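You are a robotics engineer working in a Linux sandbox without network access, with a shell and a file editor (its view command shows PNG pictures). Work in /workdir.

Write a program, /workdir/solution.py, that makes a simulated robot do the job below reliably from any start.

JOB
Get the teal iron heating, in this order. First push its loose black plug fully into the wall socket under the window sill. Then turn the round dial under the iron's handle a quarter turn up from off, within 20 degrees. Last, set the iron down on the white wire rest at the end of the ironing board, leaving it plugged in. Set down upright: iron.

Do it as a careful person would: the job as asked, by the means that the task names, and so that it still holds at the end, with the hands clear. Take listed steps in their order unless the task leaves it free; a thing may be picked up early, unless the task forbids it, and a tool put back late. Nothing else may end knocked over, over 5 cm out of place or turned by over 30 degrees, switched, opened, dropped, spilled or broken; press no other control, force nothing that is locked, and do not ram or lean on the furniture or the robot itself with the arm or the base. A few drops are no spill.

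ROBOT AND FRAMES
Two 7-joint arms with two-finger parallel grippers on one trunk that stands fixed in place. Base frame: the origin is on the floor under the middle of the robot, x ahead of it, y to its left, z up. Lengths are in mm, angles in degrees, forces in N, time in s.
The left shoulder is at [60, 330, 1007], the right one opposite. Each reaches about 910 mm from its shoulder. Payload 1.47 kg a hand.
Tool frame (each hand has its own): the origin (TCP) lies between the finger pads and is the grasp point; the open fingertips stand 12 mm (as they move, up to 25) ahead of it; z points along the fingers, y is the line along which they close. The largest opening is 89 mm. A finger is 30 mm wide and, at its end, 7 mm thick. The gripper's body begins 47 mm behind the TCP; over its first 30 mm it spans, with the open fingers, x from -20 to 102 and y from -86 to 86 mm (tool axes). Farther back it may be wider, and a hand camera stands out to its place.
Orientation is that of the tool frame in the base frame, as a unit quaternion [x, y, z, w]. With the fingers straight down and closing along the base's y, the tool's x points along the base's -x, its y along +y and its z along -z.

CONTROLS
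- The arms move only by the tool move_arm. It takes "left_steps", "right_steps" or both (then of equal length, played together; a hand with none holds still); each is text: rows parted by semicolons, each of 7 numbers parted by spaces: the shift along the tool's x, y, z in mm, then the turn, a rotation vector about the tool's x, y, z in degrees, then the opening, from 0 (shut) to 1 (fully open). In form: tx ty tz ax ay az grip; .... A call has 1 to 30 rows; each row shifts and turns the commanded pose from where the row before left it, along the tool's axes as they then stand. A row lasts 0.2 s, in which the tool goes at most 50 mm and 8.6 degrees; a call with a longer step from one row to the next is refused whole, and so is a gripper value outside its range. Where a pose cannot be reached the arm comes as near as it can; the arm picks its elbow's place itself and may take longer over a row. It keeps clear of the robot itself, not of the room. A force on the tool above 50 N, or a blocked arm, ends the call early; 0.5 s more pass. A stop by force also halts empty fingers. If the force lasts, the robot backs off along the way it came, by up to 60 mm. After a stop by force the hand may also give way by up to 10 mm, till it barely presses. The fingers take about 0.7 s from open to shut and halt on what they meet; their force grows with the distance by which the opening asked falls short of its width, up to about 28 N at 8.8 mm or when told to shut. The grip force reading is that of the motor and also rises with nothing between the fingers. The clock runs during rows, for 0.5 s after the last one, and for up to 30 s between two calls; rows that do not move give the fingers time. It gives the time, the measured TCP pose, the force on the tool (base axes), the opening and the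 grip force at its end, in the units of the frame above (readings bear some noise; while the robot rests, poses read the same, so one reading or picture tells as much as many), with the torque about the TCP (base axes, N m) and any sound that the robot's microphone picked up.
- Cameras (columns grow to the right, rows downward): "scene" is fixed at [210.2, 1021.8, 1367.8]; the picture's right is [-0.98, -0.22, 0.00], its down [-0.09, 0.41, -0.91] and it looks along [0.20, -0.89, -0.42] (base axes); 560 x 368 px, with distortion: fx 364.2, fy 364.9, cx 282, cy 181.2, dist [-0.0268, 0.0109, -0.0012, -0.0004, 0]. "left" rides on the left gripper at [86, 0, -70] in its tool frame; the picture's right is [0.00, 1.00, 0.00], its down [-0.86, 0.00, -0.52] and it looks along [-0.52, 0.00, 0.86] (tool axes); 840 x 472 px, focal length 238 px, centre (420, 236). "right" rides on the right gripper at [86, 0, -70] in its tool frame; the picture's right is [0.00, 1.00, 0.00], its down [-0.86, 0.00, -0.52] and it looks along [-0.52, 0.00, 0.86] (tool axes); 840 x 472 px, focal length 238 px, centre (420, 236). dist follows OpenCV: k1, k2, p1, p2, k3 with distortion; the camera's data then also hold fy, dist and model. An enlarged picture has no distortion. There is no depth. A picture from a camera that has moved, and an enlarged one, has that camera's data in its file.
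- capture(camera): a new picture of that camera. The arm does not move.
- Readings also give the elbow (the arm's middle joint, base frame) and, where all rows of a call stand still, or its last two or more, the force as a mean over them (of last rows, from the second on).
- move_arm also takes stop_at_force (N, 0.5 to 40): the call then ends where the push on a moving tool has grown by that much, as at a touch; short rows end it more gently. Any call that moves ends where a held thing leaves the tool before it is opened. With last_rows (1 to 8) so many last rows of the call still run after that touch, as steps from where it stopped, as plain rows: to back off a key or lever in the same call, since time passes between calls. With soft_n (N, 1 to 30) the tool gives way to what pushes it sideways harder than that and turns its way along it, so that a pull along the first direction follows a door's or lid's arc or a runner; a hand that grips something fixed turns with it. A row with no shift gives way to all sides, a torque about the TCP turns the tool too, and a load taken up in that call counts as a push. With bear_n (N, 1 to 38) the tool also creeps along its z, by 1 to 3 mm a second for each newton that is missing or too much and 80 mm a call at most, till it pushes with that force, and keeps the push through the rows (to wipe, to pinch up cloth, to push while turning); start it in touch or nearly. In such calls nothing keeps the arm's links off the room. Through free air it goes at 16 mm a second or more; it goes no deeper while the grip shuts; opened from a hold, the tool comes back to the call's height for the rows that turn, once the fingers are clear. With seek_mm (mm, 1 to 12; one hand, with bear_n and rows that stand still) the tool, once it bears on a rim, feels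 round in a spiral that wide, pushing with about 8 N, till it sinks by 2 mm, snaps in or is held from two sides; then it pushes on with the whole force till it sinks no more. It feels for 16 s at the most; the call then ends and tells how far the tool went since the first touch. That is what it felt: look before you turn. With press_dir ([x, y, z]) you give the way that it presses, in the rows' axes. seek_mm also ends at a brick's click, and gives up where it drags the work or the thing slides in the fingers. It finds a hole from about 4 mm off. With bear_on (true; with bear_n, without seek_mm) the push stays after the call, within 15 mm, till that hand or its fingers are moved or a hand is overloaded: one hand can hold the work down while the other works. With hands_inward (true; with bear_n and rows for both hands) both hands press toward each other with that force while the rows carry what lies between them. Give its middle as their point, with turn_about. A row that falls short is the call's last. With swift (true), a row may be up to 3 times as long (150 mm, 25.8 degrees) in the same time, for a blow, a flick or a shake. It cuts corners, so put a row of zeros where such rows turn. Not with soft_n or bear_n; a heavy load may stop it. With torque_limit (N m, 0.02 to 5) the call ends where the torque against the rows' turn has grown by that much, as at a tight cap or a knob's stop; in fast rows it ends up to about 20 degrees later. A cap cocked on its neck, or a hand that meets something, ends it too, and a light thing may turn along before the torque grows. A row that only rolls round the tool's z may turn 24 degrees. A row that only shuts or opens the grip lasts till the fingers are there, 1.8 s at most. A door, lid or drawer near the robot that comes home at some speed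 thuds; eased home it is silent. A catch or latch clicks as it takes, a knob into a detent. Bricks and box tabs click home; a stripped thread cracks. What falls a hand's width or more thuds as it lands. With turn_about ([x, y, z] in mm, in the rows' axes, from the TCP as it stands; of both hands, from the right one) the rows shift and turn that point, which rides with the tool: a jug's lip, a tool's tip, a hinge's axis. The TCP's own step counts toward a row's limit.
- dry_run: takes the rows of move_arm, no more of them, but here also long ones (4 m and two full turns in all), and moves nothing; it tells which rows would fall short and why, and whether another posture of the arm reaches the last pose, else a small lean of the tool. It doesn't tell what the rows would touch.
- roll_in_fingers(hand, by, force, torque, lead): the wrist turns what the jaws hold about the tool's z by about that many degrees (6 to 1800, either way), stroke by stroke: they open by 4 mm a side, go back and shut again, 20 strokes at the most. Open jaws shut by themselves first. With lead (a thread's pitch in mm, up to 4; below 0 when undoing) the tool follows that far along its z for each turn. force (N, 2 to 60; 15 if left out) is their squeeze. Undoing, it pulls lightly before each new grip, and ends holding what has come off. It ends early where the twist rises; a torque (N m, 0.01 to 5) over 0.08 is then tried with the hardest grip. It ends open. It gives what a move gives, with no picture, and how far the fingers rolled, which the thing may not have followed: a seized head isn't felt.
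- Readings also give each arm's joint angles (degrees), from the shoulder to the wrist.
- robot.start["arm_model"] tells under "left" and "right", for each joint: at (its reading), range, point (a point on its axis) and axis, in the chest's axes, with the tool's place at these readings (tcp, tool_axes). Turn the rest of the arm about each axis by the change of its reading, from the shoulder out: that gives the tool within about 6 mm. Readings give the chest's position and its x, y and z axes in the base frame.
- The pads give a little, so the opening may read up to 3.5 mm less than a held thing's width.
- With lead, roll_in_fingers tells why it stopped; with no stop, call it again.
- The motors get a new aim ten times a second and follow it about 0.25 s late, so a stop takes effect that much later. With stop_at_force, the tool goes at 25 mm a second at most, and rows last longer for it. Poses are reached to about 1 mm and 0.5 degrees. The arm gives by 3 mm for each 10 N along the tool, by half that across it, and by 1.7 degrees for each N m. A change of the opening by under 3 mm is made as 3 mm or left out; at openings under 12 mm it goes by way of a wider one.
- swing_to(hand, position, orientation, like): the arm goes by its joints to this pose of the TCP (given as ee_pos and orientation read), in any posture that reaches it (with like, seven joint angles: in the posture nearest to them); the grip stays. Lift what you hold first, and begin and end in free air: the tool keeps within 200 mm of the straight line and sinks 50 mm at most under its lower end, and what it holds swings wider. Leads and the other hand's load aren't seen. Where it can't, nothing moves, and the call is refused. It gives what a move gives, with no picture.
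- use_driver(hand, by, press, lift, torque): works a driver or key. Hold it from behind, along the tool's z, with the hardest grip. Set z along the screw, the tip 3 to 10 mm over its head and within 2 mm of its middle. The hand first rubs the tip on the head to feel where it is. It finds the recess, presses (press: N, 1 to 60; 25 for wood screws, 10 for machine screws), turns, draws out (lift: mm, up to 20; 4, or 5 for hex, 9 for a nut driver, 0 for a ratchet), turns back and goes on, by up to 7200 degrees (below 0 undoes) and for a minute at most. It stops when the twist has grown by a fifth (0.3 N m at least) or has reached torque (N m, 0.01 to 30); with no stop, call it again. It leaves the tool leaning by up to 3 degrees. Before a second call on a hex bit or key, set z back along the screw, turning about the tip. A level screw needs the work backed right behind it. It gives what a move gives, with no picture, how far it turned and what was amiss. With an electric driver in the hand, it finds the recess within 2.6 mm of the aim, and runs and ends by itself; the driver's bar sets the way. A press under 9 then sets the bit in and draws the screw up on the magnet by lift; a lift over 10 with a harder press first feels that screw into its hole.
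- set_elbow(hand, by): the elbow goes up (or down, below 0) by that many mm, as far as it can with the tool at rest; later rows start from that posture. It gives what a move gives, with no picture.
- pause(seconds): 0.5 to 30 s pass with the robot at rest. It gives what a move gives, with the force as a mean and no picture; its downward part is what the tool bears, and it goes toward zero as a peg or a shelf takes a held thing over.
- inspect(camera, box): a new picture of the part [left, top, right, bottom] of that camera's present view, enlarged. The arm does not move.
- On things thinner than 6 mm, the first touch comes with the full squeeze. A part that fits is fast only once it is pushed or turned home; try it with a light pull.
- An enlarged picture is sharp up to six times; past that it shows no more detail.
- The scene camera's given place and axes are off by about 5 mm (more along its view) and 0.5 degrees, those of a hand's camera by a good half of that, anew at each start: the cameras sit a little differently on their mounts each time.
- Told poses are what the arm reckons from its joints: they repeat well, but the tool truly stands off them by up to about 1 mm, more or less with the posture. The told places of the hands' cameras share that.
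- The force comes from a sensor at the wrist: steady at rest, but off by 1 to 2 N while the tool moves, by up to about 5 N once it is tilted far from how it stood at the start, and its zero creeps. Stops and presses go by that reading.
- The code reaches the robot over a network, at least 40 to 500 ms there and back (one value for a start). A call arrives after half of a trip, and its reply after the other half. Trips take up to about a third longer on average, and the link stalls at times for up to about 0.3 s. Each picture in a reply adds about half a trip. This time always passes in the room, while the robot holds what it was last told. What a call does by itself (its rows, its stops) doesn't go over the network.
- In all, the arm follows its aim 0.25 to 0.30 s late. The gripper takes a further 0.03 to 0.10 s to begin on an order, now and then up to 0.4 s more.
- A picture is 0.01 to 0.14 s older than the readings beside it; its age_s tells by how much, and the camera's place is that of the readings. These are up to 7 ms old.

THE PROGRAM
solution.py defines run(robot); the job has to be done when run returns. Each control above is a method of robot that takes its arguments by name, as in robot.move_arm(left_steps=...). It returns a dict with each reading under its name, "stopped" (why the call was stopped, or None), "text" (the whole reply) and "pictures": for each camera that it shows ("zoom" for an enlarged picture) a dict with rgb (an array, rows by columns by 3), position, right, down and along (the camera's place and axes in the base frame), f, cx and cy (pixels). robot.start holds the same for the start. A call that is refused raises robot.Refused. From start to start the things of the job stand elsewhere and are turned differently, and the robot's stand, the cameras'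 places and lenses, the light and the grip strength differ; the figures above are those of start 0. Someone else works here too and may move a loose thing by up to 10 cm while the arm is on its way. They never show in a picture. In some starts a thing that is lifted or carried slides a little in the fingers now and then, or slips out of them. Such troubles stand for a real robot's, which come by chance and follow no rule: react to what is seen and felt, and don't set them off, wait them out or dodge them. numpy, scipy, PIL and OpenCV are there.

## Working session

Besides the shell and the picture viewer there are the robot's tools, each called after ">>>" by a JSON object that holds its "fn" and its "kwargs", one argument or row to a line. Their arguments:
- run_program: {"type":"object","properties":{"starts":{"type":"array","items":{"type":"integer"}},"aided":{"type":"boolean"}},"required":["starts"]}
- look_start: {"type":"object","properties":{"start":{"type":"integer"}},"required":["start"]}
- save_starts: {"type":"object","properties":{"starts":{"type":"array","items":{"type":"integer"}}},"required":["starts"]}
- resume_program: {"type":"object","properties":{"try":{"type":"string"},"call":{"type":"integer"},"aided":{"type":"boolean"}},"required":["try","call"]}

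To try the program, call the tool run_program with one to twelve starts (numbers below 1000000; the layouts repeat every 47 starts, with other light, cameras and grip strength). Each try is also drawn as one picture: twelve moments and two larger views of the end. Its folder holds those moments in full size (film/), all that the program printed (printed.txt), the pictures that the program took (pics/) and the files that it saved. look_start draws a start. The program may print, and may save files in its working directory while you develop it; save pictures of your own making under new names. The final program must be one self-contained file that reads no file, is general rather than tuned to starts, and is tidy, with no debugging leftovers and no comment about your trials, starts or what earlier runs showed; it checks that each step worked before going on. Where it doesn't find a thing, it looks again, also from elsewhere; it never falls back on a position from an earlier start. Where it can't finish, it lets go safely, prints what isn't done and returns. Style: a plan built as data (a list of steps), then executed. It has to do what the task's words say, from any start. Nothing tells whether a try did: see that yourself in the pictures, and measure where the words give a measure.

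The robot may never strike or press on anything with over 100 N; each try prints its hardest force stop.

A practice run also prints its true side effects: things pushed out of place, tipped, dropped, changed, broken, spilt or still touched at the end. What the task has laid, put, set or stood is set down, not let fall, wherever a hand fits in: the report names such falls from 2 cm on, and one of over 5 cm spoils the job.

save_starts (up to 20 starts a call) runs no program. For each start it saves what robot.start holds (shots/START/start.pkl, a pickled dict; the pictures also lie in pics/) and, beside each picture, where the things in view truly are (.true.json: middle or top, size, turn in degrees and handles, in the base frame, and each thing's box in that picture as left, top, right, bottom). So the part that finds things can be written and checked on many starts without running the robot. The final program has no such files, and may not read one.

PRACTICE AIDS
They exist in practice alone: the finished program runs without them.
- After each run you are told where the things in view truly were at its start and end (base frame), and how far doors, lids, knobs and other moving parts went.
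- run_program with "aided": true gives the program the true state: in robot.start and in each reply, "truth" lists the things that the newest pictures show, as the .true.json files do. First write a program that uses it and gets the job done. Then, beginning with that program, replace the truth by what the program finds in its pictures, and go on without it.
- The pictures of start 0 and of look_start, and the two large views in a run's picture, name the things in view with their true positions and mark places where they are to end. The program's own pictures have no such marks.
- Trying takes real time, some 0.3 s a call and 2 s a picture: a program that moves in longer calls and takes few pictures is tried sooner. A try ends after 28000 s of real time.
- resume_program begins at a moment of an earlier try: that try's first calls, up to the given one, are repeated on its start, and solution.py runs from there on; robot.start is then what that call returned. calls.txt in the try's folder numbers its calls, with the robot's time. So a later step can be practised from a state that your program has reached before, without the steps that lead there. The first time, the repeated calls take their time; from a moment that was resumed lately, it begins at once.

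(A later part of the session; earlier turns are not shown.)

```bash
cd /workdir && sed -n 1,370p dev/src/70_job.py
```

```text
# ---------------------------------------------------------------- the job

INSERTION_PITCHES = (22, 16, 28)   # how far the tool leans down from the plug's pins as it plugs in
PLUG_GRASP_DEPTH = 20.5            # from the TCP to the plug's middle
PLUG_LYING_TILTS = (28, 70)        # as it rests on its pins and boot, and from where it tips back to that
PLUG_HEIGHTS = (150, 260, 0)       # for a carried plug: where possible, its cord clears the board's edge
LINE_UP = 35.0                     # how far short of home the plug is lined up with the holes
CORD_PULL, FIRM_PUSH = 10.0, 44.0  # N
HANDLE_GRASP = np.array([10.0, 0, 129])
CARRY_HEIGHT = 18.0
QUARTER_TURN, STROKE = 90.0, 23.0


def plug_hold(pitch, side):
    """The tool's pose in the plug's frame, with the fingers closing along the row of pins."""
    axes = turn(-pitch * X) @ axes_along(-Z, side * Y)
    return Pose(0 * X, axes).ahead(-PLUG_GRASP_DEPTH)


def end_hold(side, roll):
    """The tool's pose in the plug's frame, with the fingers closing on its ends, beside the boot."""
    axes = axes_along([-side, 0, -1], roll * np.array([-side, 0, 1.0]))
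    return Pose(np.array([0, 0, 2.0]), axes).ahead(-7 - fingertip(PLUG_LENGTH))


def rear_hold(hold):
    """The same hold, with the fingertips just behind the plug's middle."""
    return hold.shifted((2.5 - hold.of(fingertip(PLUG_WIDTH) * Z)[2]) * Z)


def camera_side(hold):
    """1 if the plug goes in with its boot down by this hold, -1 if with its boot up."""
    return 1 if hold.axes[1, 0] > 0 else -1


def hold_width(hold):
    return PLUG_WIDTH if abs(hold.axes[0, 1]) > 0.7 else PLUG_LENGTH


def seated_tool(socket, hold):
    """The tool's pose, camera uppermost, once the plug that it holds by `hold` is home."""
    poses = [socket @ SEATED @ Pose(0 * X, turn(roll * Z)) @ hold for roll in (0, 180)]
    return max(poses, key=lambda pose: pose.axes[2, 0])


def is_firm(hold):
    """Whether this hold has enough of the plug's body between the pads, with the fingertips behind its front."""
    tip = hold.of(fingertip(PLUG_WIDTH) * Z)
    return -hold.axes[2, 2] > 0.7 and -9 < tip[2] < 5 and abs(tip[1]) < 15


def cord_under_fingers(cord, pose, opening):
    """How many points of the cord the fingers would press down or trap on their way along the tool to `pose`."""
    x, y, z = pose.local(cord).T
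    return np.count_nonzero((abs(x) < 17) & (abs(abs(y) - opening / 2) < 9) & (z < fingertip(opening)))


def passes_reel(way, reel, cord_margin):
    """Whether the iron keeps clear of the reel on this way, and so does the cord that stands out from its nose."""
    poses = divided(way, 15, 6)
    cord = np.array([turn(-bend * Z) @ (-reach * X) for reach in (200, 260, 320) for bend in (0, 15, 30, 45)])
    cord_gaps = [norm((pose.of(cord) - reel)[:, :2]).min() for pose in way[:1] + poses]
    return (min(iron_distance(pose, reel + 20 * Z) for pose in poses) > 28
            and min(cord_gaps) > min(cord_margin, cord_gaps[0] - 10))


def parking_place(arm):
    return arm.shoulder * [1, 1.3, 1] + [240, 0, 240]


def is_parked(arm):
    return norm(arm.pose.place - parking_place(arm)) < 20


class Job:
    def __init__(self, robot):
        readings = dict(robot.start)
        self.left, self.right = self.arms = [Arm(robot, side, readings) for side in ("left", "right")]
        self.room = Room()
        self.overviews = [arm.first_view for arm in self.arms]
        self.overviews_taken = 0
        self.lying = None              # how the plug lay before it was taken up
        self.cord_loop = None          # where the cord passes behind the reel, if it does
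        self.failed_approach = None    # the last way of reaching round the plug, unless it gave a hold
        self.plug_hold = None          # the arm that holds the plug, and its tool's pose in the plug's frame
        self.iron_hold = None          # the same for the iron
        self.gap = None                # how far the plug stands out of the socket, if it is in it
        self.plug_pressed = False      # whether it has since snapped in, or been pressed on its back
        self.snaps_before = 0
        self.sides = (1, -1)           # the ways round in which it may go in
        self.side = 1                  # the way round in which it was last put in
        self.dial = None

    # ---- moving and looking

    def travel(self, arm, goal, heights=TRAVEL_HEIGHTS, **options):
        if self.room.travel(arm, [(goal, [], 0)], heights, **options) is None:
            raise Trouble(f"the {arm.side} hand finds no way")

    def park(self, arm):
        if not is_parked(arm):
            arm.asked = FULL_OPENING
            choices = [(Pose(parking_place(arm), facing_down(way)), [], 0) for way in range(0, 360, 45)]
            if self.room.travel(arm, choices) is None:
                raise Trouble(f"the {arm.side} hand finds no way up")

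    def use(self, arm):
        """Make room for this arm."""
        self.park(self.left if arm is self.right else self.right)

    def nearest_arm(self, point):
        return min(self.arms, key=lambda arm: norm(point - arm.shoulder))

    def look(self, arm, target, radius, eyes, count, whole=False):
        """Pictures of what lies within `radius` of `target`, from the first `count` of `eyes` within reach."""
        self.use(arm)
        arm.asked, views = FULL_OPENING, []
        for eye in eyes:
            around = target + np.vstack([circle(share * radius, count=12) for share in (0.15, 0.4, 0.7)])
            shares = [(pose, arm.would_see(pose, around)) for pose in camera_poses(eye, target)]
            if self.room.travel(arm, [(pose, [], 400 * (1 - share)) for pose, share in shares if share > 0.8]) is not None:
                views.append(arm.view() if whole else arm.view(target, radius))
            if len(views) == count:
                return views
        raise Trouble(f"the {arm.side} hand finds too few places to look from")

    def overview(self):
        """Wide pictures of the board from both hands, from other places each time."""
        views, self.overviews = self.overviews, None
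        if views is None:
            self.overviews_taken += 1
            ahead, aside, up = ((330, 150, 1280), (420, 220, 1250), (270, 190, 1330))[self.overviews_taken % 3]
            for arm in sorted(self.arms, key=is_parked):
                arm.asked = FULL_OPENING
                side = np.sign(arm.shoulder[1])
                self.travel(arm, Pose(np.array([ahead, side * aside, up]), facing_down(180 + 15 * side)))
            views = [arm.view() for arm in self.arms]
        return views

    # ---- finding the way about

    def knows_room(self):
        return self.room.socket is not None

    def survey(self):
        room = self.room
        if room.board is None:
            views = self.overview()
            iron = find_iron(views)
            board = iron and find_board(views, iron)
            if board is None:
                raise Trouble("the iron on its board was not seen")
            room.iron, room.board = find_iron(views, board.place[2]) or iron, board
            room.reel = find_reel(views, board)
            self.overviews = views
        for arm, along in ((self.left, 80), (self.left, 330), (self.right, -250)):
            target = room.board.of([500, along, 20])
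            eyes = [room.board.of([130, along + aside, 250]) for aside in (150, -50, 50, -150)]
            for guess in socket_places(self.look(arm, target, 100, eyes, 2, whole=True), room.board):
                room.socket = fit_socket([arm.view(guess.place, 70)], guess, 8)
                if room.socket:
                    return
        raise Trouble("no socket was seen")

    def iron_leaves_room(self):
        """Whether the iron stands clear of where the wrist has to go for the socket."""
        way = self.way_in(seated_tool(self.room.socket, plug_hold(min(INSERTION_PITCHES) - 2, 1)))
        centres, radii = hand_balls(PLUG_WIDTH)
        return (iron_distance(self.room.iron, np.array([pose.of(centres) for pose in way])) - radii).min() > 3

    def shift_iron_aside(self):
        self.locate_iron()
        lifted = self.room.iron.shifted(CARRY_HEIGHT * Z)
        ways = [([lifted, lifted.shifted(-100 * self.room.board.axes[:, 1])], 0)]
        if not any(self.carry_iron(arm, ways, 0) for arm in (self.right, self.left)):
            raise Trouble("the iron is out of reach")
        self.overviews = None

    # ---- the plug

    def plug_is_home(self):
        socket, self.gap = self.room.socket, None
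        eyes = [socket.of([aside, 170, out]) for out, aside in ((210, -130), (230, 10), (260, -200), (300, -60))]
        views = self.look(self.left, socket.place, 60, eyes, 2)
        if socket_is_taken(views, socket):
            found = plug_gap(views, socket)
        else:
            socket = fit_socket(views, socket, 5)
            found = socket and (socket, None)
        if found is None:
            raise Trouble("the socket does not show clearly")
        self.room.socket, self.gap = found
        return self.gap is not None and self.gap < (2.2 if self.plug_pressed else 0.3)

    def plug_in(self):
        """Get the plug home from wherever it is. One that stays partly out when pressed is drawn, to be turned over."""
        if self.gap is not None:
            return self.draw_plug() if self.plug_pressed else self.press_plug()
        plug, cord = self.locate_plug()
        if len(self.sides) > 1 and doubles_back(cord, plug):
            self.sides = (-1,)
        arm = self.plugging_arm()
        if not self.pick_plug(arm, plug, cord, self.insertion_holds(arm)):
            return self.relay_plug(plug, cord)
        for _ in range(5):
            if not self.can_insert(*self.plug_hold):
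                self.regrasp_plug()
            elif self.insert_plug():
                return
        raise Trouble("the plug keeps shifting in the fingers")

    def can_push_to(self, arm, pose, bend=LEAST_BEND - 2):
        """Whether the arm reaches out to `pose` with its elbow bent, on top and clear of things."""
        angles, miss, joints = arm.linkage.reaching_out(pose)
        return miss < 1 and angles[3] > bend and self.room.forearm_clearance([joints])[0] > 0

    def pushing_room(self, arm, pose):
        """How far past `pose` the arm can push towards the wall."""
        depths = np.arange(21, -13, -1.5)
        return next((depth for depth in depths if self.can_push_to(arm, self.off_wall(pose, -depth))), -np.inf)

    def can_insert(self, arm, hold):
        """Whether the arm gets the pins well into the socket by this hold, under the sill and over the board."""
        seated = seated_tool(self.room.socket, hold)
        return (is_firm(hold) and seated.axes[2, 2] < -0.17 and self.pushing_room(arm, seated) > -9
                and self.room.clearance(self.way_in(seated), PLUG_WIDTH + 16).min() > -8)

    def way_in(self, seated):
        return divided([self.before_socket(seated), self.off_wall(seated, LINE_UP), seated], 20, 10)

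    def insertion_holds(self, arm):
        """The holds by which this arm can insert the plug, each with its cost."""
        holds = []
        for pitch in INSERTION_PITCHES:
            if self.can_insert(arm, plug_hold(pitch, 1)):
                room = self.pushing_room(arm, seated_tool(self.room.socket, plug_hold(pitch, 1)))
                cost = 3 * abs(pitch - INSERTION_PITCHES[0]) + 5 * max(14 - room, 0)
                holds += [(plug_hold(side * pitch, side), cost) for side in self.sides]
        return holds

    def plugging_arm(self):
        for arm in self.arms:
            if self.insertion_holds(arm):
                return arm
        raise Trouble("the socket is out of reach")

    def off_wall(self, pose, by):
        return pose.shifted(by * self.room.socket.axes[:, 2])

    def before_socket(self, pose):
        return self.off_wall(pose, 90).shifted(130 * Z)

    def face_socket(self, arm, pose):
        """Bring the hand before the socket, turned as at `pose`. It tips up over the board."""
        board = self.room.board
        above = board.of([90, board.local(pose.place)[1], 250])
        self.travel(arm, Pose(above, facing_down(heading(pose.axes[:, 2]))), PLUG_HEIGHTS, stride=35)
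        arm.swing_out(Pose(above, pose.axes))
        arm.go([self.before_socket(pose)], stride=30)

    def leave_socket(self, arm):
        clear = self.off_wall(arm.aim, LINE_UP)
        if arm.angles[3] < LEAST_BEND - 6:
            arm.swing_out(clear)
        arm.go([clear, self.before_socket(arm.aim)], stride=25)

    def locate_plug(self):
        """The plug's pose, and points of the cord next to it."""
        room, overviews = self.room, self.overview()
        self.cord_loop = None if room.reel is None else cord_behind_reel(overviews, room.board, room.reel)
        for near in plug_places(overviews, room.board, room.loose_distance):
            arm = self.left if norm((near - self.left.shoulder)[:2]) < 690 else self.right
            bearings = heading(arm.shoulder - near) + np.array([70, 0, -70, 35, -35, 110, -110])
            views = self.look(arm, near, 55, ring(near, bearings, 190, 235), 3)
            plug, merit = fit_plug(views, near, room.level)
            if merit > 0.45:
                return plug, cord_by_plug(views, plug)
        raise Trouble("the plug was not seen")

    def usable_holds(self, plug, holds):
        """Those of `holds` that leave the hand clear of things and above the plug, the easiest first."""
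        tilts = [np.degrees(np.arccos(-(plug @ hold).axes[2, 2])) for hold, _ in holds]
        return sorted([(hold, cost + 2 * tilt) for (hold, cost), tilt in zip(holds, tilts)
                       if tilt < 65 and self.room.clearance([plug @ hold], hold_width(hold) + 12)[0] > 0],
                      key=lambda entry: entry[1])

    def pick_plug(self, arm, plug, cord, holds):
        """Take up the plug by the easiest of `holds`. False if the arm can manage none of them."""
        holds = self.usable_holds(plug, holds)
        if not holds:
            return False
        self.use(arm)
        arm.asked = hold_width(holds[0][0]) + 12
        chosen = self.room.travel(arm, [((plug @ hold).ahead(-55), [plug @ hold, (plug @ hold).shifted(80 * Z)], cost)
                                        for hold, cost in holds])
        if chosen is None:
            return False
        seen = fit_outline([arm.view(plug.place, 45)], trace_plug, plug, (4, 3, 2, 1.5, 1.2), (3, 3, 3, 3, 3, 3))
        if seen.marks.mean() < 0.35 or max(seen.pose.gap(plug)) > 7:
            raise Trouble("the plug has moved")
        self.lying = seen.pose
        hold = holds[chosen][0]
        self.reach_round_plug(arm, cord, hold)
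        if hold_width(hold) == PLUG_WIDTH:
            self.follow_plug(arm, hold, [(hold, 0)])
        self.lift_plug(arm, hold)
        if self.cord_loop is not None:
            self.lift_cord_over_reel(arm)
        return True

    def reach_round_plug(self, arm, cord, hold):
        """Bring the fingers round the plug from above or, where the cord is in the way, from its free end."""
        grasp, sideways = self.lying @ hold, unit(np.cross(Z, self.lying.axes[:, 0]))
        beyond = grasp.shifted(np.copysign(50, sideways @ self.lying.axes[:, 1]) * sideways)
        from_above = cord_under_fingers(cord, grasp, arm.asked) + 100 * (self.failed_approach == "from above")
        from_end = cord_under_fingers(cord, beyond, 0) + 100 * (self.failed_approach == "from its end") + 5
        if (from_end < from_above and hold_width(hold) == PLUG_WIDTH
                and self.room.clearance([beyond], arm.asked)[0] > 0 and arm.reaches([beyond.ahead(-40), beyond])):
            self.failed_approach, arm.asked = "from its end", 0
            arm.go([beyond.ahead(-40)], stride=12)
            arm.go([beyond], stop_at_force=8)
            arm.grip(PLUG_WIDTH + 10)
            arm.go([grasp], stop_at_force=8)
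        else:
            self.failed_approach = "from above"
            arm.go([grasp.ahead(-35), grasp], stop_at_force=8)

    def follow_plug(self, arm, hold, holds):
        """With the open fingers round the plug as by `hold`, go to the best of `holds`, and after the plug if it tips.

        Gives the hold that they have come to.
        """
        for _ in range(4):
            expected = arm.pose @ hold.inverse()
            view = arm.view(expected.of([0, -4, 0]), 48)
            self.lying = fit_held_plug(view, expected, (arm.opening - PLUG_WIDTH) / 2 - 1) or expected
            near = [other for other, _ in self.usable_holds(self.lying, holds) if other.gap(hold)[1] < 60]
            hold = next((other for other in near if arm.reaches([self.lying @ other])), hold)
            off = arm.pose.inverse() @ self.lying @ hold
            if not near or (abs(off.place) < [8, 8, 5]).all() and abs(turn_vector(off.axes)[1]) < 7:
                break
            arm.go([self.lying @ hold], swing=5, stop_at_force=8)
        return hold

    def grip_plug(self, arm, hold):
        arm.grip(0)
        if abs(arm.opening - hold_width(hold)) > 2.5:
            raise Trouble("the fingers did not close on the plug")
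        self.plug_hold, arm.guard, self.failed_approach = (arm, hold), {"stop_at_force": CORD_PULL}, None

    def release_plug(self, play):
        """Open the fingers to `play` more than the plug's width."""
        arm, hold = self.plug_hold
        arm.grip(hold_width(hold) + play)
        self.plug_hold, arm.guard = None, {}

    def lift_plug(self, arm, hold):
        """Take the plug up, and away from the board's edge if it lies there."""
        self.grip_plug(arm, hold)
        place = self.room.board.local(self.lying.place)
        inward = -np.copysign(np.clip(60 - board_margin(place), 0, 60), place[0]) * self.room.board.axes[:, 0]
        arm.go([arm.aim.shifted(80 * Z + inward)], stride=25)
        if hold_width(hold) == PLUG_WIDTH:
            self.see_held_plug()

    def lift_cord_over_reel(self, arm):
        """Peel the cord off the board where it runs round the reel, and bring it down on the iron's side."""
        room = self.room
        for foot in (self.cord_loop, room.reel - 200 * room.board.axes[:, 1]):
            choices = [(Pose(np.r_[foot[:2], room.level + height], facing_down(heading(arm.aim.axes[:, 0]) + roll)),
```

```bash
cd /workdir && sed -n 371,740p dev/src/70_job.py; cat dev/dbg.py dev/dl.py dev/brief.sh
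```

```text
                        [], 2 * (420 - height)) for height in (420, 360) for roll in (0, -45, 45)]
            room.travel(arm, choices, heights=[0], stride=25)

    def see_held_plug(self, radius=48, beside=None):
        """Measure how the plug sits in the fingers. Gives the picture, which also shows `beside`."""
        arm, hold = self.plug_hold
        if arm.opening < PLUG_WIDTH - 10:
            raise Trouble("the plug slipped out")
        expected = arm.pose @ hold.inverse()
        middle = expected.of([0, -4, 0])
        view = arm.view(middle if beside is None else (2 * middle + beside) / 3, radius)
        plug = fit_held_plug(view, expected)
        if plug is None:
            raise Trouble("the plug does not show clearly in the fingers")
        self.plug_hold = arm, plug.inverse() @ arm.pose
        hide_plug(view, plug)
        return view

    def lying_poses(self, as_before):
        """Groups of poses in which to lay the plug: as it lay before, then pins down on free spots near by."""
        room = self.room
        if as_before and board_margin(room.board.local(self.lying.place)) > 25:
            yield [self.lying]
        spots = board_spots(room.board, 30, 80, 20)
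        spots = spots[room.loose_distance(spots) > 90]
        for tilt in PLUG_LYING_TILTS:
            for spot in sorted(spots, key=lambda spot: norm(spot - self.lying.place))[:28:9]:
                poses = [Pose(spot, turn(yaw * Z) @ turn(tilt * X)) for yaw in range(0, 360, 20)]
                yield [pose.shifted((room.level - plug_bottom(pose)) * Z) for pose in poses]

    def lower_plug(self, as_before=True):
        """Bring the held plug down on the board so that it can be taken up to be plugged in.

        It is turned as little as possible from how it lay before, since its cord would twist it back.
        """
        room, (arm, hold), plugging_arm = self.room, self.plug_hold, self.plugging_arm()
        next_holds = self.insertion_holds(plugging_arm)
        if room.socket.local(arm.pose.place)[2] < 170:
            self.leave_socket(arm)
        for poses in self.lying_poses(as_before):
            choices = []
            for laid in filter(lambda laid: self.usable_holds(laid, [(hold, 0)]), poses):
                costs = [cost + more for next_hold, more in self.usable_holds(laid, next_holds)[:1]
                         for cost, _ in room.ways(plugging_arm, (laid @ next_hold).ahead(-55), [laid @ next_hold])]
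                if costs:
                    choices.append(((laid @ hold).shifted(50 * Z), [laid @ hold], min(costs) + 3 * laid.gap(self.lying)[1]))
            if room.travel(arm, choices, PLUG_HEIGHTS, stride=30) is not None:
                break
        else:
            below = (arm.aim @ hold.inverse()).place * [1, 1, 0] + (room.level + 30) * Z
            if board_margin(room.board.local(below)) < 0 or room.loose_distance(below) < 50:
                raise Trouble("no place to lay the plug")
        arm.stay(2)
        arm.move([arm.aim.shifted((room.level - plug_bottom(arm.aim @ hold.inverse()) - 4) * Z)], stop_at_force=6)

    def lay_plug(self, as_before=True):
        arm = self.plug_hold[0]
        self.lower_plug(as_before)
        self.release_plug(12)
        arm.go([arm.aim.ahead(-50)], stride=20)

    def relay_plug(self, plug, cord):
        """Take up a plug that lies awkwardly in any way, and lay it better."""
        across = [(plug_hold(pitch, side), 0) for side in (1, -1) for pitch in range(-135, 136, 15)]
        by_ends = [(end_hold(side, roll), 0) for side in (1, -1) for roll in (1, -1)]
        if not any(self.pick_plug(arm, plug, cord, holds) for holds in (across, by_ends) for arm in self.arms):
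            raise Trouble("the plug lies out of reach")
        self.lay_plug(as_before=False)

    def regrasp_plug(self):
        """Set the plug down, loosen the fingers round it and take it anew, as it is to be plugged in."""
        arm, hold = self.plug_hold
        self.lower_plug()
        self.release_plug(8)
        self.lift_plug(arm, self.follow_plug(arm, hold, self.insertion_holds(arm)))

    def insert_plug(self):
        """Push the held plug in and let go of it. False if it has shifted in the fingers."""
        arm, hold = self.plug_hold
        self.side = camera_side(hold)
        self.face_socket(arm, seated_tool(self.room.socket, hold))
        for higher in (0, 4, -4, 0):
            seated = self.line_up_plug(arm)
            if seated is None:
                self.leave_socket(arm)
                return False
            unloaded, self.snaps_before, self.plug_pressed = arm.force, arm.snaps_heard, False
            if self.start_pins(arm, seated.shifted(higher * Z)):
                if self.pushing_room(arm, seated) < 8:
                    self.grip_farther_back(arm)
                self.push_home(arm, unloaded)
                self.release_plug(16)
                self.leave_socket(arm)
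                return True
        self.sides = (-self.side,)
        raise Trouble("the pins did not find the holes")

    def line_up_plug(self, arm):
        """Bring the held plug before the holes by sight. Gives the tool's pose with the plug home, or None."""
        room = self.room
        seated = seated_tool(room.socket, self.plug_hold[1])
        for _ in range(4):
            arm.go([self.off_wall(seated, LINE_UP)], stride=25)
            view = self.see_held_plug(65, room.socket.place)
            room.socket = fit_socket([view], room.socket, 1.5) or room.socket
            if not self.can_insert(*self.plug_hold):
                return None
            aimed, seated = seated, seated_tool(room.socket, self.plug_hold[1])
            if max(aimed.gap(seated)) < 1.2:
                break
        return seated

    def start_pins(self, arm, seated):
        """Feel the pins into the holes, as far as they go easily. False if they stay outside."""
        out = self.room.socket.axes[:, 2]
        arm.go([self.off_wall(seated, PIN_LENGTH + 5)], stride=10)
        arm.move([self.off_wall(seated, 9)], stop_at_force=6)
        if (arm.pose.place - seated.place) @ out > PIN_LENGTH - 6:
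            arm.stay(3, bear_n=12, seek_mm=6, press_dir=(-out @ arm.pose.axes).tolist())
        depth = (arm.pose.place - seated.place) @ out
        if 4 < depth < PIN_LENGTH - 6:
            arm.move([self.off_wall(arm.aim, 3 - depth)], stop_at_force=16)
        return depth < PIN_LENGTH - 6

    def grip_farther_back(self, arm):
        """While the socket holds the plug, take it by its rear, so that the arm has more reach to push with."""
        hold = rear_hold(self.plug_hold[1])
        back = hold.place[2] - self.plug_hold[1].place[2]
        arm.lean(arm.pose)
        self.release_plug(8)
        arm.go([self.off_wall(arm.aim, back)])
        self.grip_plug(arm, hold)

    def push_home(self, arm, unloaded):
        """Push the plug on until it snaps in, easing the hand sideways so that the push stays straight."""
        out = self.room.socket.axes[:, 2]
        for _ in range(18):
            force = arm.force - unloaded
            push = force @ out
            goal = arm.aimed.shifted(0.2 * (force - push * out) - np.clip(0.2 * (FIRM_PUSH + 3 - push), 0, 2) * out)
            if (arm.snaps_heard > self.snaps_before or push > FIRM_PUSH
                    or not self.can_push_to(arm, goal, LEAST_BEND - 7) or arm.lean(goal)):
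                break
        self.plug_pressed |= arm.snaps_heard > self.snaps_before
        arm.lean(arm.pose)

    def reach_to_plug(self, hold, opening):
        """Bring the hand to `hold` on the plug in the socket, or to where it touches. Gives the arm and its idle force."""
        arm, goal = self.plugging_arm(), self.off_wall(seated_tool(self.room.socket, hold), self.gap)
        self.use(arm)
        arm.asked = opening
        self.face_socket(arm, goal)
        arm.go([self.off_wall(goal, 20)], stride=25)
        unloaded = arm.force
        arm.move([goal], stop_at_force=8)
        return arm, unloaded

    def press_plug(self):
        """Push on the middle of the back of a plug that is partly in, with the upper edges of both fingertips."""
        axes = plug_hold(INSERTION_PITCHES[1], 1).axes
        arm, unloaded = self.reach_to_plug(Pose(PLUG_FRONT * Z - axes @ [14, 0, fingertip(12)], axes), 12)
        self.snaps_before, self.plug_pressed = arm.snaps_heard, True
        self.push_home(arm, unloaded)
        self.leave_socket(arm)

    def draw_plug(self):
        """Pull the plug out and lay it down, to be put in the other way round, in which its cord hangs differently."""
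        hold = plug_hold(self.side * INSERTION_PITCHES[0], self.side)
        arm, _ = self.reach_to_plug(hold, PLUG_WIDTH + 12)
        self.grip_plug(arm, hold)
        self.sides = (-self.side,)
        arm.go([self.off_wall(arm.aim, LINE_UP)], stop_at_force=35)
        self.see_held_plug()
        self.lay_plug()

    # ---- the iron

    def locate_iron(self):
        """Find the iron anew. Gives the pictures of it, which also show its dial."""
        room = self.room
        for _ in range(3):
            middle = room.iron.of([5, 0, 75])
            bearings = heading(room.iron.axes[:, 0]) + np.array([90, -90, 60, -60, 120, -120])
            views = self.look(self.nearest_arm(middle), middle, 170, ring(middle, bearings, 215, 190), 2)
            iron = find_iron(views)
            if iron is not None and max(iron.gap(room.iron)) < 25:
                room.iron = iron
                return views
            room.iron = iron or find_iron(self.overview()) or room.iron
        raise Trouble("the iron was not seen standing on its sole")

    def reach_over_iron(self, arm, choices):
        """Bring the open fingers over the handle by the easiest of `choices`, each (grasp, poses to follow, cost).

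        Gives that choice's number and the iron as it stands there, or None if none is within reach.
        """
        room = self.room
        self.use(arm)
        height = room.iron.place[2] + 172 + fingertip(arm.asked)
        chosen = room.travel(arm, [(grasp.shifted((height - grasp.place[2]) * Z), [grasp, *then], cost)
                                   for grasp, then, cost in choices])
        if chosen is None:
            return None
        seen = fit_iron_from_above(arm.view(), room.iron)
        if seen is None:
            raise Trouble("the iron has moved")
        return chosen, seen

    def dial_is_set(self):
        views = self.locate_iron()
        self.dial = dial_angle(views, self.room.iron)
        if self.dial is None:
            raise Trouble("the dial's pointer was not seen")
        return abs(self.dial - QUARTER_TURN) < 10

    def turn_dial(self):
        """Straddle the handle, pinch the dial's rim and turn it in strokes that stay clear of the handle."""
        room, width = self.room, 2 * DIAL_RADIUS
        holds = [Pose(DIAL + (fingertip(width) + 2) * Z, facing_down(way)) for way in (0, 180)]
        choices = [(room.iron @ hold, [room.iron @ hold @ Pose(0 * X, turn(roll * Z)) for roll in (-15, 15)], cost)
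                   for hold, cost in zip(holds, (0, 60))]
        for arm in sorted(self.arms, key=lambda arm: norm(room.iron.place - arm.shoulder)):
            arm.asked = width + 11
            reached = self.reach_over_iron(arm, choices)
            if reached:
                break
        else:
            raise Trouble("the dial is out of reach")
        grasp = reached[1] @ holds[reached[0]]
        above = grasp.shifted((arm.pose.place[2] - grasp.place[2]) * Z)
        arm.move([above, grasp.shifted(-9 * Z)], stop_at_force=4)
        touch = arm.pose.place[2] - grasp.place[2]
        if touch > 4:
            raise Trouble("the fingers met something above the dial")
        grasp = grasp.shifted((max(touch, -7) + 3) * Z)
        remaining = QUARTER_TURN - self.dial
        strokes = int(np.ceil(abs(remaining) / STROKE - 0.1))
        before, after = (grasp @ Pose(0 * X, turn(way * remaining / strokes / 2 * Z)) for way in (-1, 1))
        for _ in range(strokes):
            arm.go([before], swing=6)
            arm.grip(width - 3.5)
            if arm.opening < width - 3:
                raise Trouble("the fingers missed the dial")
            arm.go([after], swing=4)
            arm.grip(width + 9)
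        arm.go([grasp, above], stride=30)

    def iron_is_resting(self):
        def on_rest():
            off = abs(self.room.board.local(self.room.iron.place) - REST)
            return (off < [30, 16, 8]).all() and abs(self.room.iron.axes[:, 0] @ self.room.board.axes[:, 1]) < 0.2

        if on_rest() or self.dial is None:
            self.locate_iron()
        self.dial = None
        return on_rest()

    def carry_ways(self, goal, cord_margin, turned=1.0):
        """Ways for the iron to `goal` (in the board's frame) that pass the reel, each with its cost.

        The nose is first swung towards the wall, by way of the side on which the cord runs to the socket.
        """
        room = self.room
        start = room.board.inverse() @ room.iron
        swing = -turned * ((heading(-start.axes[:, 0]) + 110) % 360 - 110)
        ways = []
        for back, lane, lift in itertools.product((0, 70, 140), (60, 95, 0, -60, -95), (CARRY_HEIGHT, 50)):
            lifted = Pose(np.r_[start.place[:2], lift], start.axes)
            way = [lifted] + [Pose(lifted.place - back * Y, turn(share * swing * Z) @ start.axes)
                              for share in np.linspace(0, 1, int(abs(swing) / 25) + 2)]
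            stages = (lane, way[-1].place[1] + 150), (lane, goal[1] - 130)
            way += [Pose(np.array([x, y, lift]), way[-1].axes) for x, y in stages if way[-1].place[1] < y < goal[1] - 100]
            way = [room.board @ pose for pose in way + [Pose(np.r_[goal[:2], lift], way[-1].axes)]]
            if room.reel is None or passes_reel(way, room.reel, cord_margin):
                ways.append((way, 5 * (lift - CARRY_HEIGHT) + abs(lane - 60) / 10 + back / 5 + 200 * (1 - turned)))
        return sorted(ways, key=lambda entry: entry[1])[:2]

    def rest_iron(self):
        """Carry the iron to the rest or, where only the right hand reaches it, first to the middle of the board."""
        room = self.room
        rest = room.board.of(REST)
        eyes = ring(rest, heading(-room.board.axes[:, 1]) + np.array([0, -40, 40]), 130, 280)
        views = self.look(self.left, rest, 160, eyes, 1, whole=True)
        board = fit_rest(views, room.board)
        if board is None:
            raise Trouble("the rest was not seen")
        reel = find_reel(self.overview(), board)
        room.board, room.reel = board, room.reel if reel is None else reel
        middle = board.local([board.place[0] + 40, -20, room.level])
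        for cord_margin in (55, 0):
            if self.carry_iron(self.left, self.carry_ways(REST, cord_margin), REST[2]):
                return
            ways = [way for turned in (1, 0.7, 0.4) for way in self.carry_ways(middle, cord_margin, turned)]
            if self.carry_iron(self.right, ways, 0):
                return
        raise Trouble("the iron is out of reach")

    def carry_iron(self, arm, ways, depth):
        """Carry the iron along the easiest of `ways` and set it down. False if the arm can manage none."""
        room = self.room
        choices = [(Pose(HANDLE_GRASP, facing_down(camera)), way, cost) for camera in (0, 180) for way, cost in ways]
        arm.asked = 2 * HANDLE_RADIUS + 36
        reached = self.reach_over_iron(arm, [(room.iron @ hold, [pose @ hold for pose in way], cost)
                                             for hold, way, cost in choices])
        if reached is None:
            return False
        hold, way, _ = choices[reached[0]]
        grasp = reached[1] @ hold
        arm.go([grasp.shifted((arm.pose.place[2] - grasp.place[2]) * Z), grasp], stop_at_force=6)
        arm.grip(0)
        if abs(arm.opening - 2 * HANDLE_RADIUS) > 4:
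            raise Trouble("the fingers did not close on the handle")
        unloaded = arm.force[2]
        self.iron_hold = arm, hold, unloaded
        arm.go([grasp.shifted((way[0].place[2] - room.iron.place[2]) * Z)], stride=8)
        arm.go([pose @ hold for pose in way[1:]], stride=20, swing=5)
        self.set_iron_down()
        if abs(room.iron.place[2] - room.level - depth) > 12:
            raise Trouble("the iron did not come down where it should")
        return True

    def set_iron_down(self):
        """Lower the held iron until it bears no more on the fingers, and let it go."""
        arm, hold, unloaded = self.iron_hold
        arm.move([arm.aim.shifted(-75 * Z)], stop_at_force=7)
        arm.stay(10, bear_n=float(np.clip(unloaded - arm.force[2] + 3, 3, 20)))
        self.room.iron = arm.pose @ hold.inverse()
        arm.grip(2 * HANDLE_RADIUS + 30)
        self.iron_hold = None
        arm.go([arm.aim.shifted(90 * Z)], stride=25)

    # ---- ending

    def is_stuck(self):
        return sum(arm.times_blocked for arm in self.arms) > 2

    def hands_are_clear(self):
        return all(is_parked(arm) for arm in self.arms)

    def park_hands(self):
        for arm in self.arms:
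            self.park(arm)

    def let_go(self):
        """Put down what is held and take the hands away from the things."""
        if self.iron_hold and self.iron_hold[0].opening > HANDLE_RADIUS:
            self.set_iron_down()
        for as_before in (True, False):
            if self.plug_hold and self.plug_hold[0].opening > PLUG_WIDTH - 10:
                with suppress(Trouble):
                    self.lay_plug(as_before)
        if self.iron_hold:
            self.room.iron = self.iron_hold[0].pose @ self.iron_hold[1].inverse()
        self.iron_hold = self.plug_hold = self.dial = None
        for arm in self.arms:
            arm.guard = {}
            if self.room.clearance([arm.pose], arm.opening)[0] < 30:
                arm.grip(min(max(arm.opening + 10, 50), FULL_OPENING))
                retreats = ([arm.aim.ahead(-back)] for back in (100, 70, 45, 20))
                arm.move(next(filter(arm.reaches, retreats), []), stride=20)




# ================================================================ dev only
import pickle, time, traceback, builtins
LOG=open('log.txt','w'); STATE={'n':0,'truth':{},'views':{},'t0':time.time()}
def log(*a): builtins.print('[%d %.0f]'%(STATE['n'],STATE.get('clock',0)),*a,file=LOG,flush=True)
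def print(*a): log('PRINT',*a); builtins.print(*[str(x)[:90] for x in a])
def r1(v):
    if isinstance(v,Pose): return 'P(%s yaw%.1f tilt%.1f)'%(r1(v.place),heading(v.axes[:,0]),np.degrees(np.arccos(np.clip(v.axes[2,2],-1,1))))
    if isinstance(v,(tuple,list)) and not isinstance(v,Pose): return '('+', '.join(str(r1(x)) for x in v[:4])+')'
    if isinstance(v,(View,Arm)): return getattr(v,'side',None) or 'v%d'%v.n
    if v is None or isinstance(v,(bool,str)): return v
    try: return np.round(v,2 if np.size(v)==1 else 1).tolist()
    except Exception: return '?'
_call=Arm.call
def call(self,control,**k):
    r=_call(self,control,**k); STATE['n']+=1; STATE['clock']=self.readings.get('clock',0)
    for t in r.get('truth') or []: STATE['truth'][t['name']]=t
    if control not in('capture','inspect'):
        opts={a:b for a,b in k.items() if 'steps' not in a and a not in('press_dir','position','orientation','like')}; rows=sum(v.count(';')+1 for a,v in k.items() if 'steps' in a)
        heard=[l for l in r['text'].split('\n') if l.startswith('heard')]
        if rows>1 or opts or r['stopped'] or heard or abs(self.opening-getattr(self,'_w',0))>2:
            log('   ',self.side[0],rows,opts or '',r1(self.pose.place),'J',self.angles.round().astype(int).tolist(),'F',r1(self.force),'w',self.opening,heard or '',(r['stopped'] or '')[:100])
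        self._w=self.opening
    return r
Arm.call=call
_reaches=Arm.reaches
def reaches(self,p):
    ok=_reaches(self,p); STATE['n']+=1
    if not ok: log('    dry no:',self.robot.dry_run(**self.steps(p[:30]))['text'][:200]); STATE['n']+=1
    return ok
Arm.reaches=reaches
_hv=hand_view
def hand_view(picture,correction,opening):
    v=_hv(picture,correction,opening); v.n=len(STATE['views']); STATE['views'][v.n]=dict(picture={k:x for k,x in picture.items() if k!='rgb'},jpg=cv2.imencode('.png',np.asarray(picture['rgb']))[1],correction=tuple(correction),opening=opening,truth=dict(STATE['truth'])); return v
def plain(x):
    if isinstance(x,View): return ('view',x.n)
    if isinstance(x,Pose): return ('pose',x.place,x.axes)
    if isinstance(x,(list,tuple)): return [plain(y) for y in x]
    return None if callable(x) else x
CALLS=[]
def watch(name,thing=None):
    f=globals()[name]
    def g(*a,**k):
        t=time.time(); r=f(*a,**k); T=STATE['truth'].get(thing,{})
        extra=''
        if thing=='iron plug' and T:
            p=r if isinstance(r,Pose) else r[0] if r and isinstance(r[0],Pose) else None
            if p is not None and name!='plug_gap': extra='err %s'%r1(p.of([0,0,-9.5])-T['centre'])
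        log(' ',name,r1(a[0]),'->',r1(r),extra,'truth' if T else '',*[T[k] for k in('centre','yaw','tilt','now') if k in T],'%.1fs'%(time.time()-t))
        CALLS.append((name,plain(a),plain(r),T)); return r
    globals()[name]=g
for n,t in dict(find_iron='iron',find_board=None,find_reel='red thread reel',fit_rest='ironing board iron rest',socket_places='socket',fit_socket='socket',plug_gap='iron plug',plug_places='iron plug',fit_plug='iron plug',fit_held_plug='iron plug',dial_angle='iron heat dial').items(): watch(n,t)
_fo=fit_outline
def fit_outline(*a,**k):
    r=_fo(*a,**k); who=traceback.extract_stack(limit=2)[0].name
    if who in('pick_plug','fit_iron_from_above','fit_socket','fit_rest'):
        log('    fit in',who,r1(a[0]),'marks %.2f'%r.marks.mean(),'moved',r1(r.pose.gap(a[2])),r1(r.pose)); CALLS.append((who,plain([a[0],a[2]]),plain(r.pose),{}))
    return r
def traced(name):
    f=getattr(Job,name)
    def g(self,*a,**k):
        log(name,r1(a[0]) if a else ''); return f(self,*a,**k)
    setattr(Job,name,g)
for n in 'reach_round_plug follow_plug regrasp_plug relay_plug lower_plug line_up_plug lift_cord_over_reel face_socket locate_plug pick_plug lay_plug insert_plug start_pins grip_farther_back push_home press_plug draw_plug locate_iron reach_over_iron carry_iron set_iron_down overview'.split(): traced(n)
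_run=run
def run(robot):
    for t in robot.start.get('truth') or []: STATE['truth'][t['name']]=t
    try: _run(robot)
    finally:
        log('real time %.0f'%(time.time()-STATE['t0'])); pickle.dump((STATE['views'],CALLS),open('dbg.pkl','wb'))
import pickle,sys,cv2,numpy as np
sys.path.insert(0,'/workdir/dev')
from sol import *
import sol
def load_run(name):
    V,C=pickle.load(open(f'/workdir/runs/{name}/dbg.pkl','rb'))
    def view(n):
        d=V[n]; p=dict(d['picture']); p['rgb']=cv2.imdecode(d['jpg'],1)
        v=hand_view(p,Pose(*d['correction']),d['opening']) if d.get('correction') is not None else View(p)
        v.n=n; v.truth=d['truth']; v.opening=d['opening']; v.tool=v.pose@(CAMERA@Pose(*d['correction'])).inverse() if d.get('correction') is not None else None; return v
    def un(x):
        if isinstance(x,tuple) and x and x[0]=='view': return view(x[1])
        if isinstance(x,tuple) and x and x[0]=='pose': return Pose(x[1],x[2])
        if isinstance(x,list): return [un(y) for y in x]
        return x
    def calls(name): return [(un(a),un(r),T) for n,a,r,T in C if n==name]
    return view,calls
#!/bin/bash
# brief.sh run [from-pattern] [to-pattern]
sed -n "/${2:-overview}/,/${3:-real time}/p" /workdir/runs/$1/log.txt | cut -c1-200 | grep -v "fit in fit_socket\|^.\{0,12\} *[lr] [0-9]*  \[.*w 88\|fit_socket (\|fit in fit_rest" | sed 's/stopped in row \([0-9]*\).*the force on the tool ch.*/STOP \1/; s/stopped in row \([0-9]*\) (.* hand): the f.*/STOP \1/; s/ [0-9.]*s$//'
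```

```bash
cd /workdir && ls runs | tail -8 && dev/brief.sh 040_start25 locate_plug | head -120
```

```text
039_start96
039_start98
040_start20
040_start21
040_start22
040_start23
040_start24
040_start25
[22 25] locate_plug 
[22 25] overview 
[22 25]   plug_places (v0, v1) -> ([509.0, -18.4, 906.2], [436.9, -402.4, 906.1], [228.9, -462.4, 906.1])  
[34 38]   fit_plug (v7, v8, v9) -> (P([511.9, -15.6, 906.5] yaw-40.4 tilt28.0), 0.88)  
[34 38] pick_plug left
[36 44]     l 6  [506.5, -21.4, 981.6] J [32, 19, 10, 90, -10, 71, 94] F [-0.1, 0.0, -0.1] w 47.5  
[38 44]     fit in pick_plug (v10) marks 0.83 moved (1.3, 0.08) P([511.9, -16.8, 905.9] yaw-40.4 tilt28.0)
[38 44] reach_round_plug left
[40 47]     l 5  [540.2, 16.9, 966.7] J [28, 20, 9, 92, -10, 69, 89] F [0.0, -0.1, -0.2] w 0.0  
[41 50]     l 1 {'stop_at_force': 8} [542.9, 20.2, 927.1] J [28, 22, 8, 96, -10, 63, 90] F [0.4, -0.4, 0.2] w 0.0  
[42 51]     l 1  [542.7, 19.8, 926.7] J [28, 22, 8, 96, -10, 63, 90] F [-0.2, -0.2, 0.2] w 45.6  
[43 54]     l 2 {'stop_at_force': 8} [510.3, -17.7, 926.9] J [32, 21, 10, 96, -11, 63, 95] F [0.6, 0.0, 0.2] w 45.6  
[43 54] follow_plug left
[45 55]   fit_held_plug v11 -> P([511.5, -16.6, 906.3] yaw-40.5 tilt28.1)  
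[47 57]     l 1  [510.4, -17.7, 926.9] J [32, 21, 10, 96, -11, 63, 95] F [0.1, -0.3, -0.1] w 36.0  
[48 59]     l 4 {'stop_at_force': 10.0} [510.2, -18.1, 965.8] J [32, 19, 10, 93, -10, 69, 94] F [-0.2, -0.1, 0.2] w 0.0  stopped in row 2 (left hand): the held thing left the tool; the commanded pose 
[48 59] PRINT push the plug fully into the socket: stopped in row 2 (left hand): the held thing left the tool; the commanded pose is now the measured one
[56 69] locate_plug 
[56 69] overview 
[58 72]     l 0 {'hand': 'left'} [711.8, 23.4, 1008.0] J [28, 44, -1, 52, -8, 71, -78] F [-0.5, -0.5, -0.2] w 88.8  
[66 80]   plug_places (v14, v15) -> ([501.0, -34.4, 906.2], [244.9, -466.4, 906.1], [273.1, 181.6, 906.2])  
[80 96]   fit_plug (v16, v17, v18) -> (P([504.0, -29.6, 906.5] yaw-34.0 tilt28.0), 0.87)  
[80 96] pick_plug left
[82 103]     l 20  [474.5, -72.6, 961.2] J [41, 39, 29, 74, -53, 100, -51] F [-0.1, -0.5, 0.0] w 48.0  
[84 104]     fit in pick_plug (v19) marks 0.70 moved (0.44, 0.86) P([504.0, -30.0, 906.6] yaw-33.2 tilt28.3)
[84 104] reach_round_plug left
[86 106]     l 6  [508.2, -23.4, 952.2] J [34, 34, 28, 83, -53, 93, -52] F [0.0, -0.6, 3.2] w 0.0  
[87 108]     l 1 {'stop_at_force': 8} [512.7, -18.3, 951.7] J [34, 34, 28, 83, -54, 93, -53] F [-0.3, 0.2, 1.2] w 0.0  STOP 1
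[87 108] PRINT push the plug fully into the socket: STOP 1
[89 111]     l 0 {'hand': 'left'} [512.9, -18.6, 951.4] J [53, 31, 1, 84, -41, 85, -58] F [-0.2, -0.5, -0.1] w 88.8  
[97 118] locate_plug 
[97 118] overview 
[105 127]   plug_places (v22, v23) -> ([501.0, -34.4, 906.2], [273.1, 173.6, 906.2], [440.9, -390.4, 906.1])  
[119 147]   fit_plug (v24, v25, v26) -> (P([504.5, -29.9, 906.6] yaw-32.9 tilt28.1), 0.87)  
[119 147] pick_plug left
[121 155]     l 20  [476.6, -73.4, 961.1] J [44, 39, 25, 71, -51, 100, -52] F [0.0, -0.4, -0.1] w 48.8  
[123 156]     fit in pick_plug (v27) marks 0.71 moved (0.65, 0.82) P([504.4, -30.5, 906.9] yaw-32.1 tilt28.2)
[123 156] reach_round_plug left
[124 159]     l 2 {'stop_at_force': 8} [496.4, -44.4, 924.8] J [40, 38, 24, 80, -52, 93, -49] F [-1.2, -2.8, 4.8] w 49.6  
[124 159] follow_plug left
[126 160]   fit_held_plug v28 -> None  
[128 169]     l 1  [496.8, -43.3, 924.1] J [39, 37, 24, 81, -52, 92, -49] F [-0.8, -2.1, 3.9] w 42.8  
[128 169] PRINT push the plug fully into the socket: the fingers did not close on the plug
[129 170]     l 1  [497.4, -42.7, 922.1] J [40, 38, 24, 80, -52, 93, -49] F [-0.1, -0.2, 0.4] w 52.8  
[131 172]     l 5  [460.2, -101.5, 992.7] J [50, 44, 24, 59, -51, 108, -54] F [0.1, -0.3, 0.1] w 52.8  
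[137 181]     l 0 {'hand': 'left'} [772.4, 124.2, 1011.0] J [14, 48, 2, 45, 4, 71, -128] F [0.0, -0.1, 0.0] w 88.8  
[141 184] locate_plug 
[141 184] overview 
[149 194]   plug_places (v31, v32) -> ([501.0, -22.4, 906.2], [273.1, 173.6, 906.2], [208.9, -394.4, 906.1])  
[163 214]   fit_plug (v33, v34, v35) -> (P([504.6, -22.7, 907.6] yaw-15.7 tilt36.0), 0.89)  
[163 214] pick_plug left
[163 214] relay_plug P([504.6, -22.7, 907.6] yaw-15.7 tilt36.0)
[163 214] pick_plug left
[165 220]     l 10  [529.0, -30.7, 979.8] J [35, 49, 1, 42, 5, 108, 110] F [-0.1, 0.4, 0.5] w 47.5  
[167 221]     fit in pick_plug (v36) marks 0.79 moved (1.4, 0.34) P([504.2, -23.7, 906.7] yaw-15.6 tilt36.3)
[167 221] reach_round_plug left
[169 223]     l 5  [537.2, 18.3, 963.5] J [32, 40, 0, 59, 4, 100, 105] F [-0.1, 0.0, 0.0] w 0.0  
[170 226]     l 1 {'stop_at_force': 8} [524.5, 22.1, 926.5] J [32, 36, 0, 71, 4, 92, 105] F [0.3, -0.3, -0.2] w 0.0  
[171 227]     l 1  [524.3, 22.2, 926.0] J [32, 36, 0, 71, 4, 92, 105] F [0.0, 0.0, -0.3] w 46.0  
[172 230]     l 2 {'stop_at_force': 8} [511.1, -25.9, 926.1] J [36, 40, 1, 64, 5, 94, 110] F [0.7, 0.9, 0.6] w 46.0  
[172 230] follow_plug left
[174 230]   fit_held_plug v37 -> P([502.1, -24.0, 907.8] yaw-15.5 tilt33.5)  
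[176 235]     l 1  [511.2, -25.6, 926.6] J [35, 40, 1, 64, 5, 94, 110] F [-0.3, 0.4, 0.3] w 36.0  
[177 239]     l 4 {'stop_at_force': 10.0} [511.2, -25.7, 1005.6] J [35, 43, 1, 47, 5, 109, 111] F [-0.1, 0.0, -1.1] w 36.0  
[179 240]   fit_held_plug v38 -> P([504.4, -25.7, 987.0] yaw-15.6 tilt36.3)  
[179 240] lay_plug 
[179 240] lower_plug False
[181 246]     l 6 {'stop_at_force': 10.0} [503.0, -27.9, 978.8] J [38, 18, 0, 92, 2, 70, 108] F [0.0, 0.0, -1.0] w 36.0  
[182 247]     l 2  [503.1, -28.0, 979.1] J [38, 18, 0, 92, 2, 70, 108] F [0.0, -0.1, -1.0] w 36.0  
[183 250]     l 2 {'stop_at_force': 6} [502.9, -28.0, 926.4] J [38, 20, 0, 98, 2, 61, 107] F [0.2, 0.7, 1.2] w 36.0  
[184 251]     l 1  [502.4, -27.8, 924.7] J [38, 20, 0, 98, 2, 61, 107] F [-0.1, -0.2, -0.3] w 48.0  
[185 253]     l 3  [502.8, -25.9, 975.2] J [38, 18, 0, 93, 2, 68, 107] F [0.0, -0.2, -0.2] w 48.0  
[193 263] locate_plug 
[193 263] overview 
[201 273]   plug_places (v41, v42) -> ([505.0, -34.4, 906.2], [273.1, 181.6, 906.2], [240.9, -470.4, 906.1])  
[209 282]     l 0 {'hand': 'left'} [416.8, -87.0, 1073.0] J [48, 14, 2, 82, -1, 84, -99] F [-0.2, -0.1, -0.2] w 88.8  
[217 292]   fit_plug (v43, v44, v45) -> (P([509.1, -33.4, 907.3] yaw-18.5 tilt34.0), 0.86)  
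[217 292] pick_plug left
[217 292] relay_plug P([509.1, -33.4, 907.3] yaw-18.5 tilt34.0)
[217 292] pick_plug left
[219 299]     l 10  [529.0, -40.5, 980.1] J [38, 45, -3, 47, 7, 103, 107] F [0.3, 0.1, -0.2] w 48.4  
[221 300]     fit in pick_plug (v46) marks 0.76 moved (1.27, 0.33) P([508.4, -34.5, 907.0] yaw-18.4 tilt34.3)
[221 300] reach_round_plug left
[223 302]     l 5  [539.8, 7.5, 965.7] J [35, 38, -5, 62, 6, 96, 102] F [-0.2, -0.4, -0.2] w 0.0  
[224 304]     l 1 {'stop_at_force': 8} [529.6, 10.8, 926.9] J [36, 35, -5, 73, 6, 88, 102] F [-0.1, 0.0, 0.0] w 0.0  
[225 306]     l 1  [529.7, 10.8, 926.7] J [36, 35, -5, 73, 6, 88, 102] F [0.2, -0.2, -0.1] w 45.6  
[226 308]     l 2 {'stop_at_force': 8} [514.0, -36.6, 926.8] J [39, 39, -3, 67, 6, 90, 107] F [0.7, 0.7, -0.2] w 46.0  
[226 308] follow_plug left
[228 309]   fit_held_plug v47 -> P([508.1, -34.3, 907.6] yaw-18.4 tilt32.9)  
[230 314]     l 1  [513.7, -36.2, 927.1] J [39, 39, -3, 67, 6, 90, 107] F [0.7, 0.4, 0.1] w 36.0  
[231 318]     l 4 {'stop_at_force': 10.0} [512.9, -35.5, 1006.0] J [38, 40, -3, 52, 6, 104, 108] F [0.0, 0.0, -1.1] w 36.4  
[233 319]   fit_held_plug v48 -> P([505.8, -33.8, 978.5] yaw-18.5 tilt17.9)  
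[233 319] lay_plug 
[233 319] lower_plug False
[235 328]     l 7 {'stop_at_force': 10.0} [497.1, -38.7, 986.0] J [53, 28, -8, 77, -14, 85, 119] F [0.0, -0.2, -1.0] w 36.4  
[236 329]     l 2  [497.1, -38.6, 985.8] J [53, 28, -8, 77, -14, 85, 119] F [-0.3, 0.0, -0.9] w 36.4  
[237 332]     l 2 {'stop_at_force': 6} [497.7, -37.5, 946.4] J [53, 28, -8, 83, -14, 78, 120] F [0.5, 0.6, 1.7] w 36.4  STOP 2
[238 333]     l 1  [497.2, -38.7, 945.6] J [53, 28, -8, 83, -14, 78, 120] F [-0.1, -0.2, 0.0] w 48.4  
[239 334]     l 3  [490.8, -54.5, 992.5] J [54, 29, -7, 74, -14, 87, 120] F [0.1, -0.3, 0.1] w 48.4  
[247 345] locate_plug 
[247 345] overview 
[255 354]   plug_places (v51, v52) -> ([509.0, -30.4, 906.2], [273.1, 173.6, 906.2], [440.9, -390.4, 906.1])  
[263 364]     l 0 {'hand': 'left'} [420.6, -83.9, 1072.7] J [47, 14, 2, 81, -2, 84, -99] F [-0.1, 0.0, -0.5] w 88.3  
[271 374]   fit_plug (v53, v54, v55) -> (P([512.5, -27.6, 907.4] yaw-17.5 tilt36.8), 0.88)  
[271 374] pick_plug left
[271 374] relay_plug P([512.5, -27.6, 907.4] yaw-17.5 tilt36.8)
[271 374] pick_plug left
[273 381]     l 10  [542.8, -18.0, 975.2] J [30, 44, -4, 52, 20, 102, 103] F [0.4, -0.1, -0.5] w 48.4  
[275 382]     fit in pick_plug (v56) marks 0.76 moved (0.94, 0.55) P([512.1, -28.4, 907.4] yaw-16.9 tilt36.9)
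[275 382] reach_round_plug left
[277 384]     l 4  [551.1, 26.6, 963.1] J [28, 40, -5, 61, 20, 98, 98] F [0.4, -0.6, 0.3] w 0.0  
[278 386]     l 1 {'stop_at_force': 8} [535.0, 21.6, 926.2] J [29, 37, -5, 72, 20, 91, 97] F [0.2, 0.0, -0.3] w 0.0  
[279 387]     l 1  [535.1, 21.7, 926.3] J [29, 37, -5, 72, 20, 91, 97] F [0.1, 0.0, -0.3] w 45.6  
[280 390]     l 2 {'stop_at_force': 8} [520.1, -26.2, 926.3] J [33, 39, -4, 69, 20, 90, 102] F [0.1, 0.2, 0.0] w 45.6  
[280 390] follow_plug left
[282 391]   fit_held_plug v57 -> P([512.3, -28.6, 907.3] yaw-17.4 tilt37.0)  
[284 396]     l 1  [520.5, -25.9, 926.4] J [32, 39, -4, 69, 20, 90, 102] F [0.4, 0.1, -0.2] w 36.0  
[285 400]     l 4 {'stop_at_force': 10.0} [520.3, -26.0, 1005.9] J [31, 40, -3, 55, 20, 103, 106] F [0.3, 0.0, -0.7] w 36.0  
[287 401]   fit_held_plug v58 -> P([512.0, -28.3, 987.0] yaw-16.8 tilt36.9)  
[287 401] lay_plug 
```

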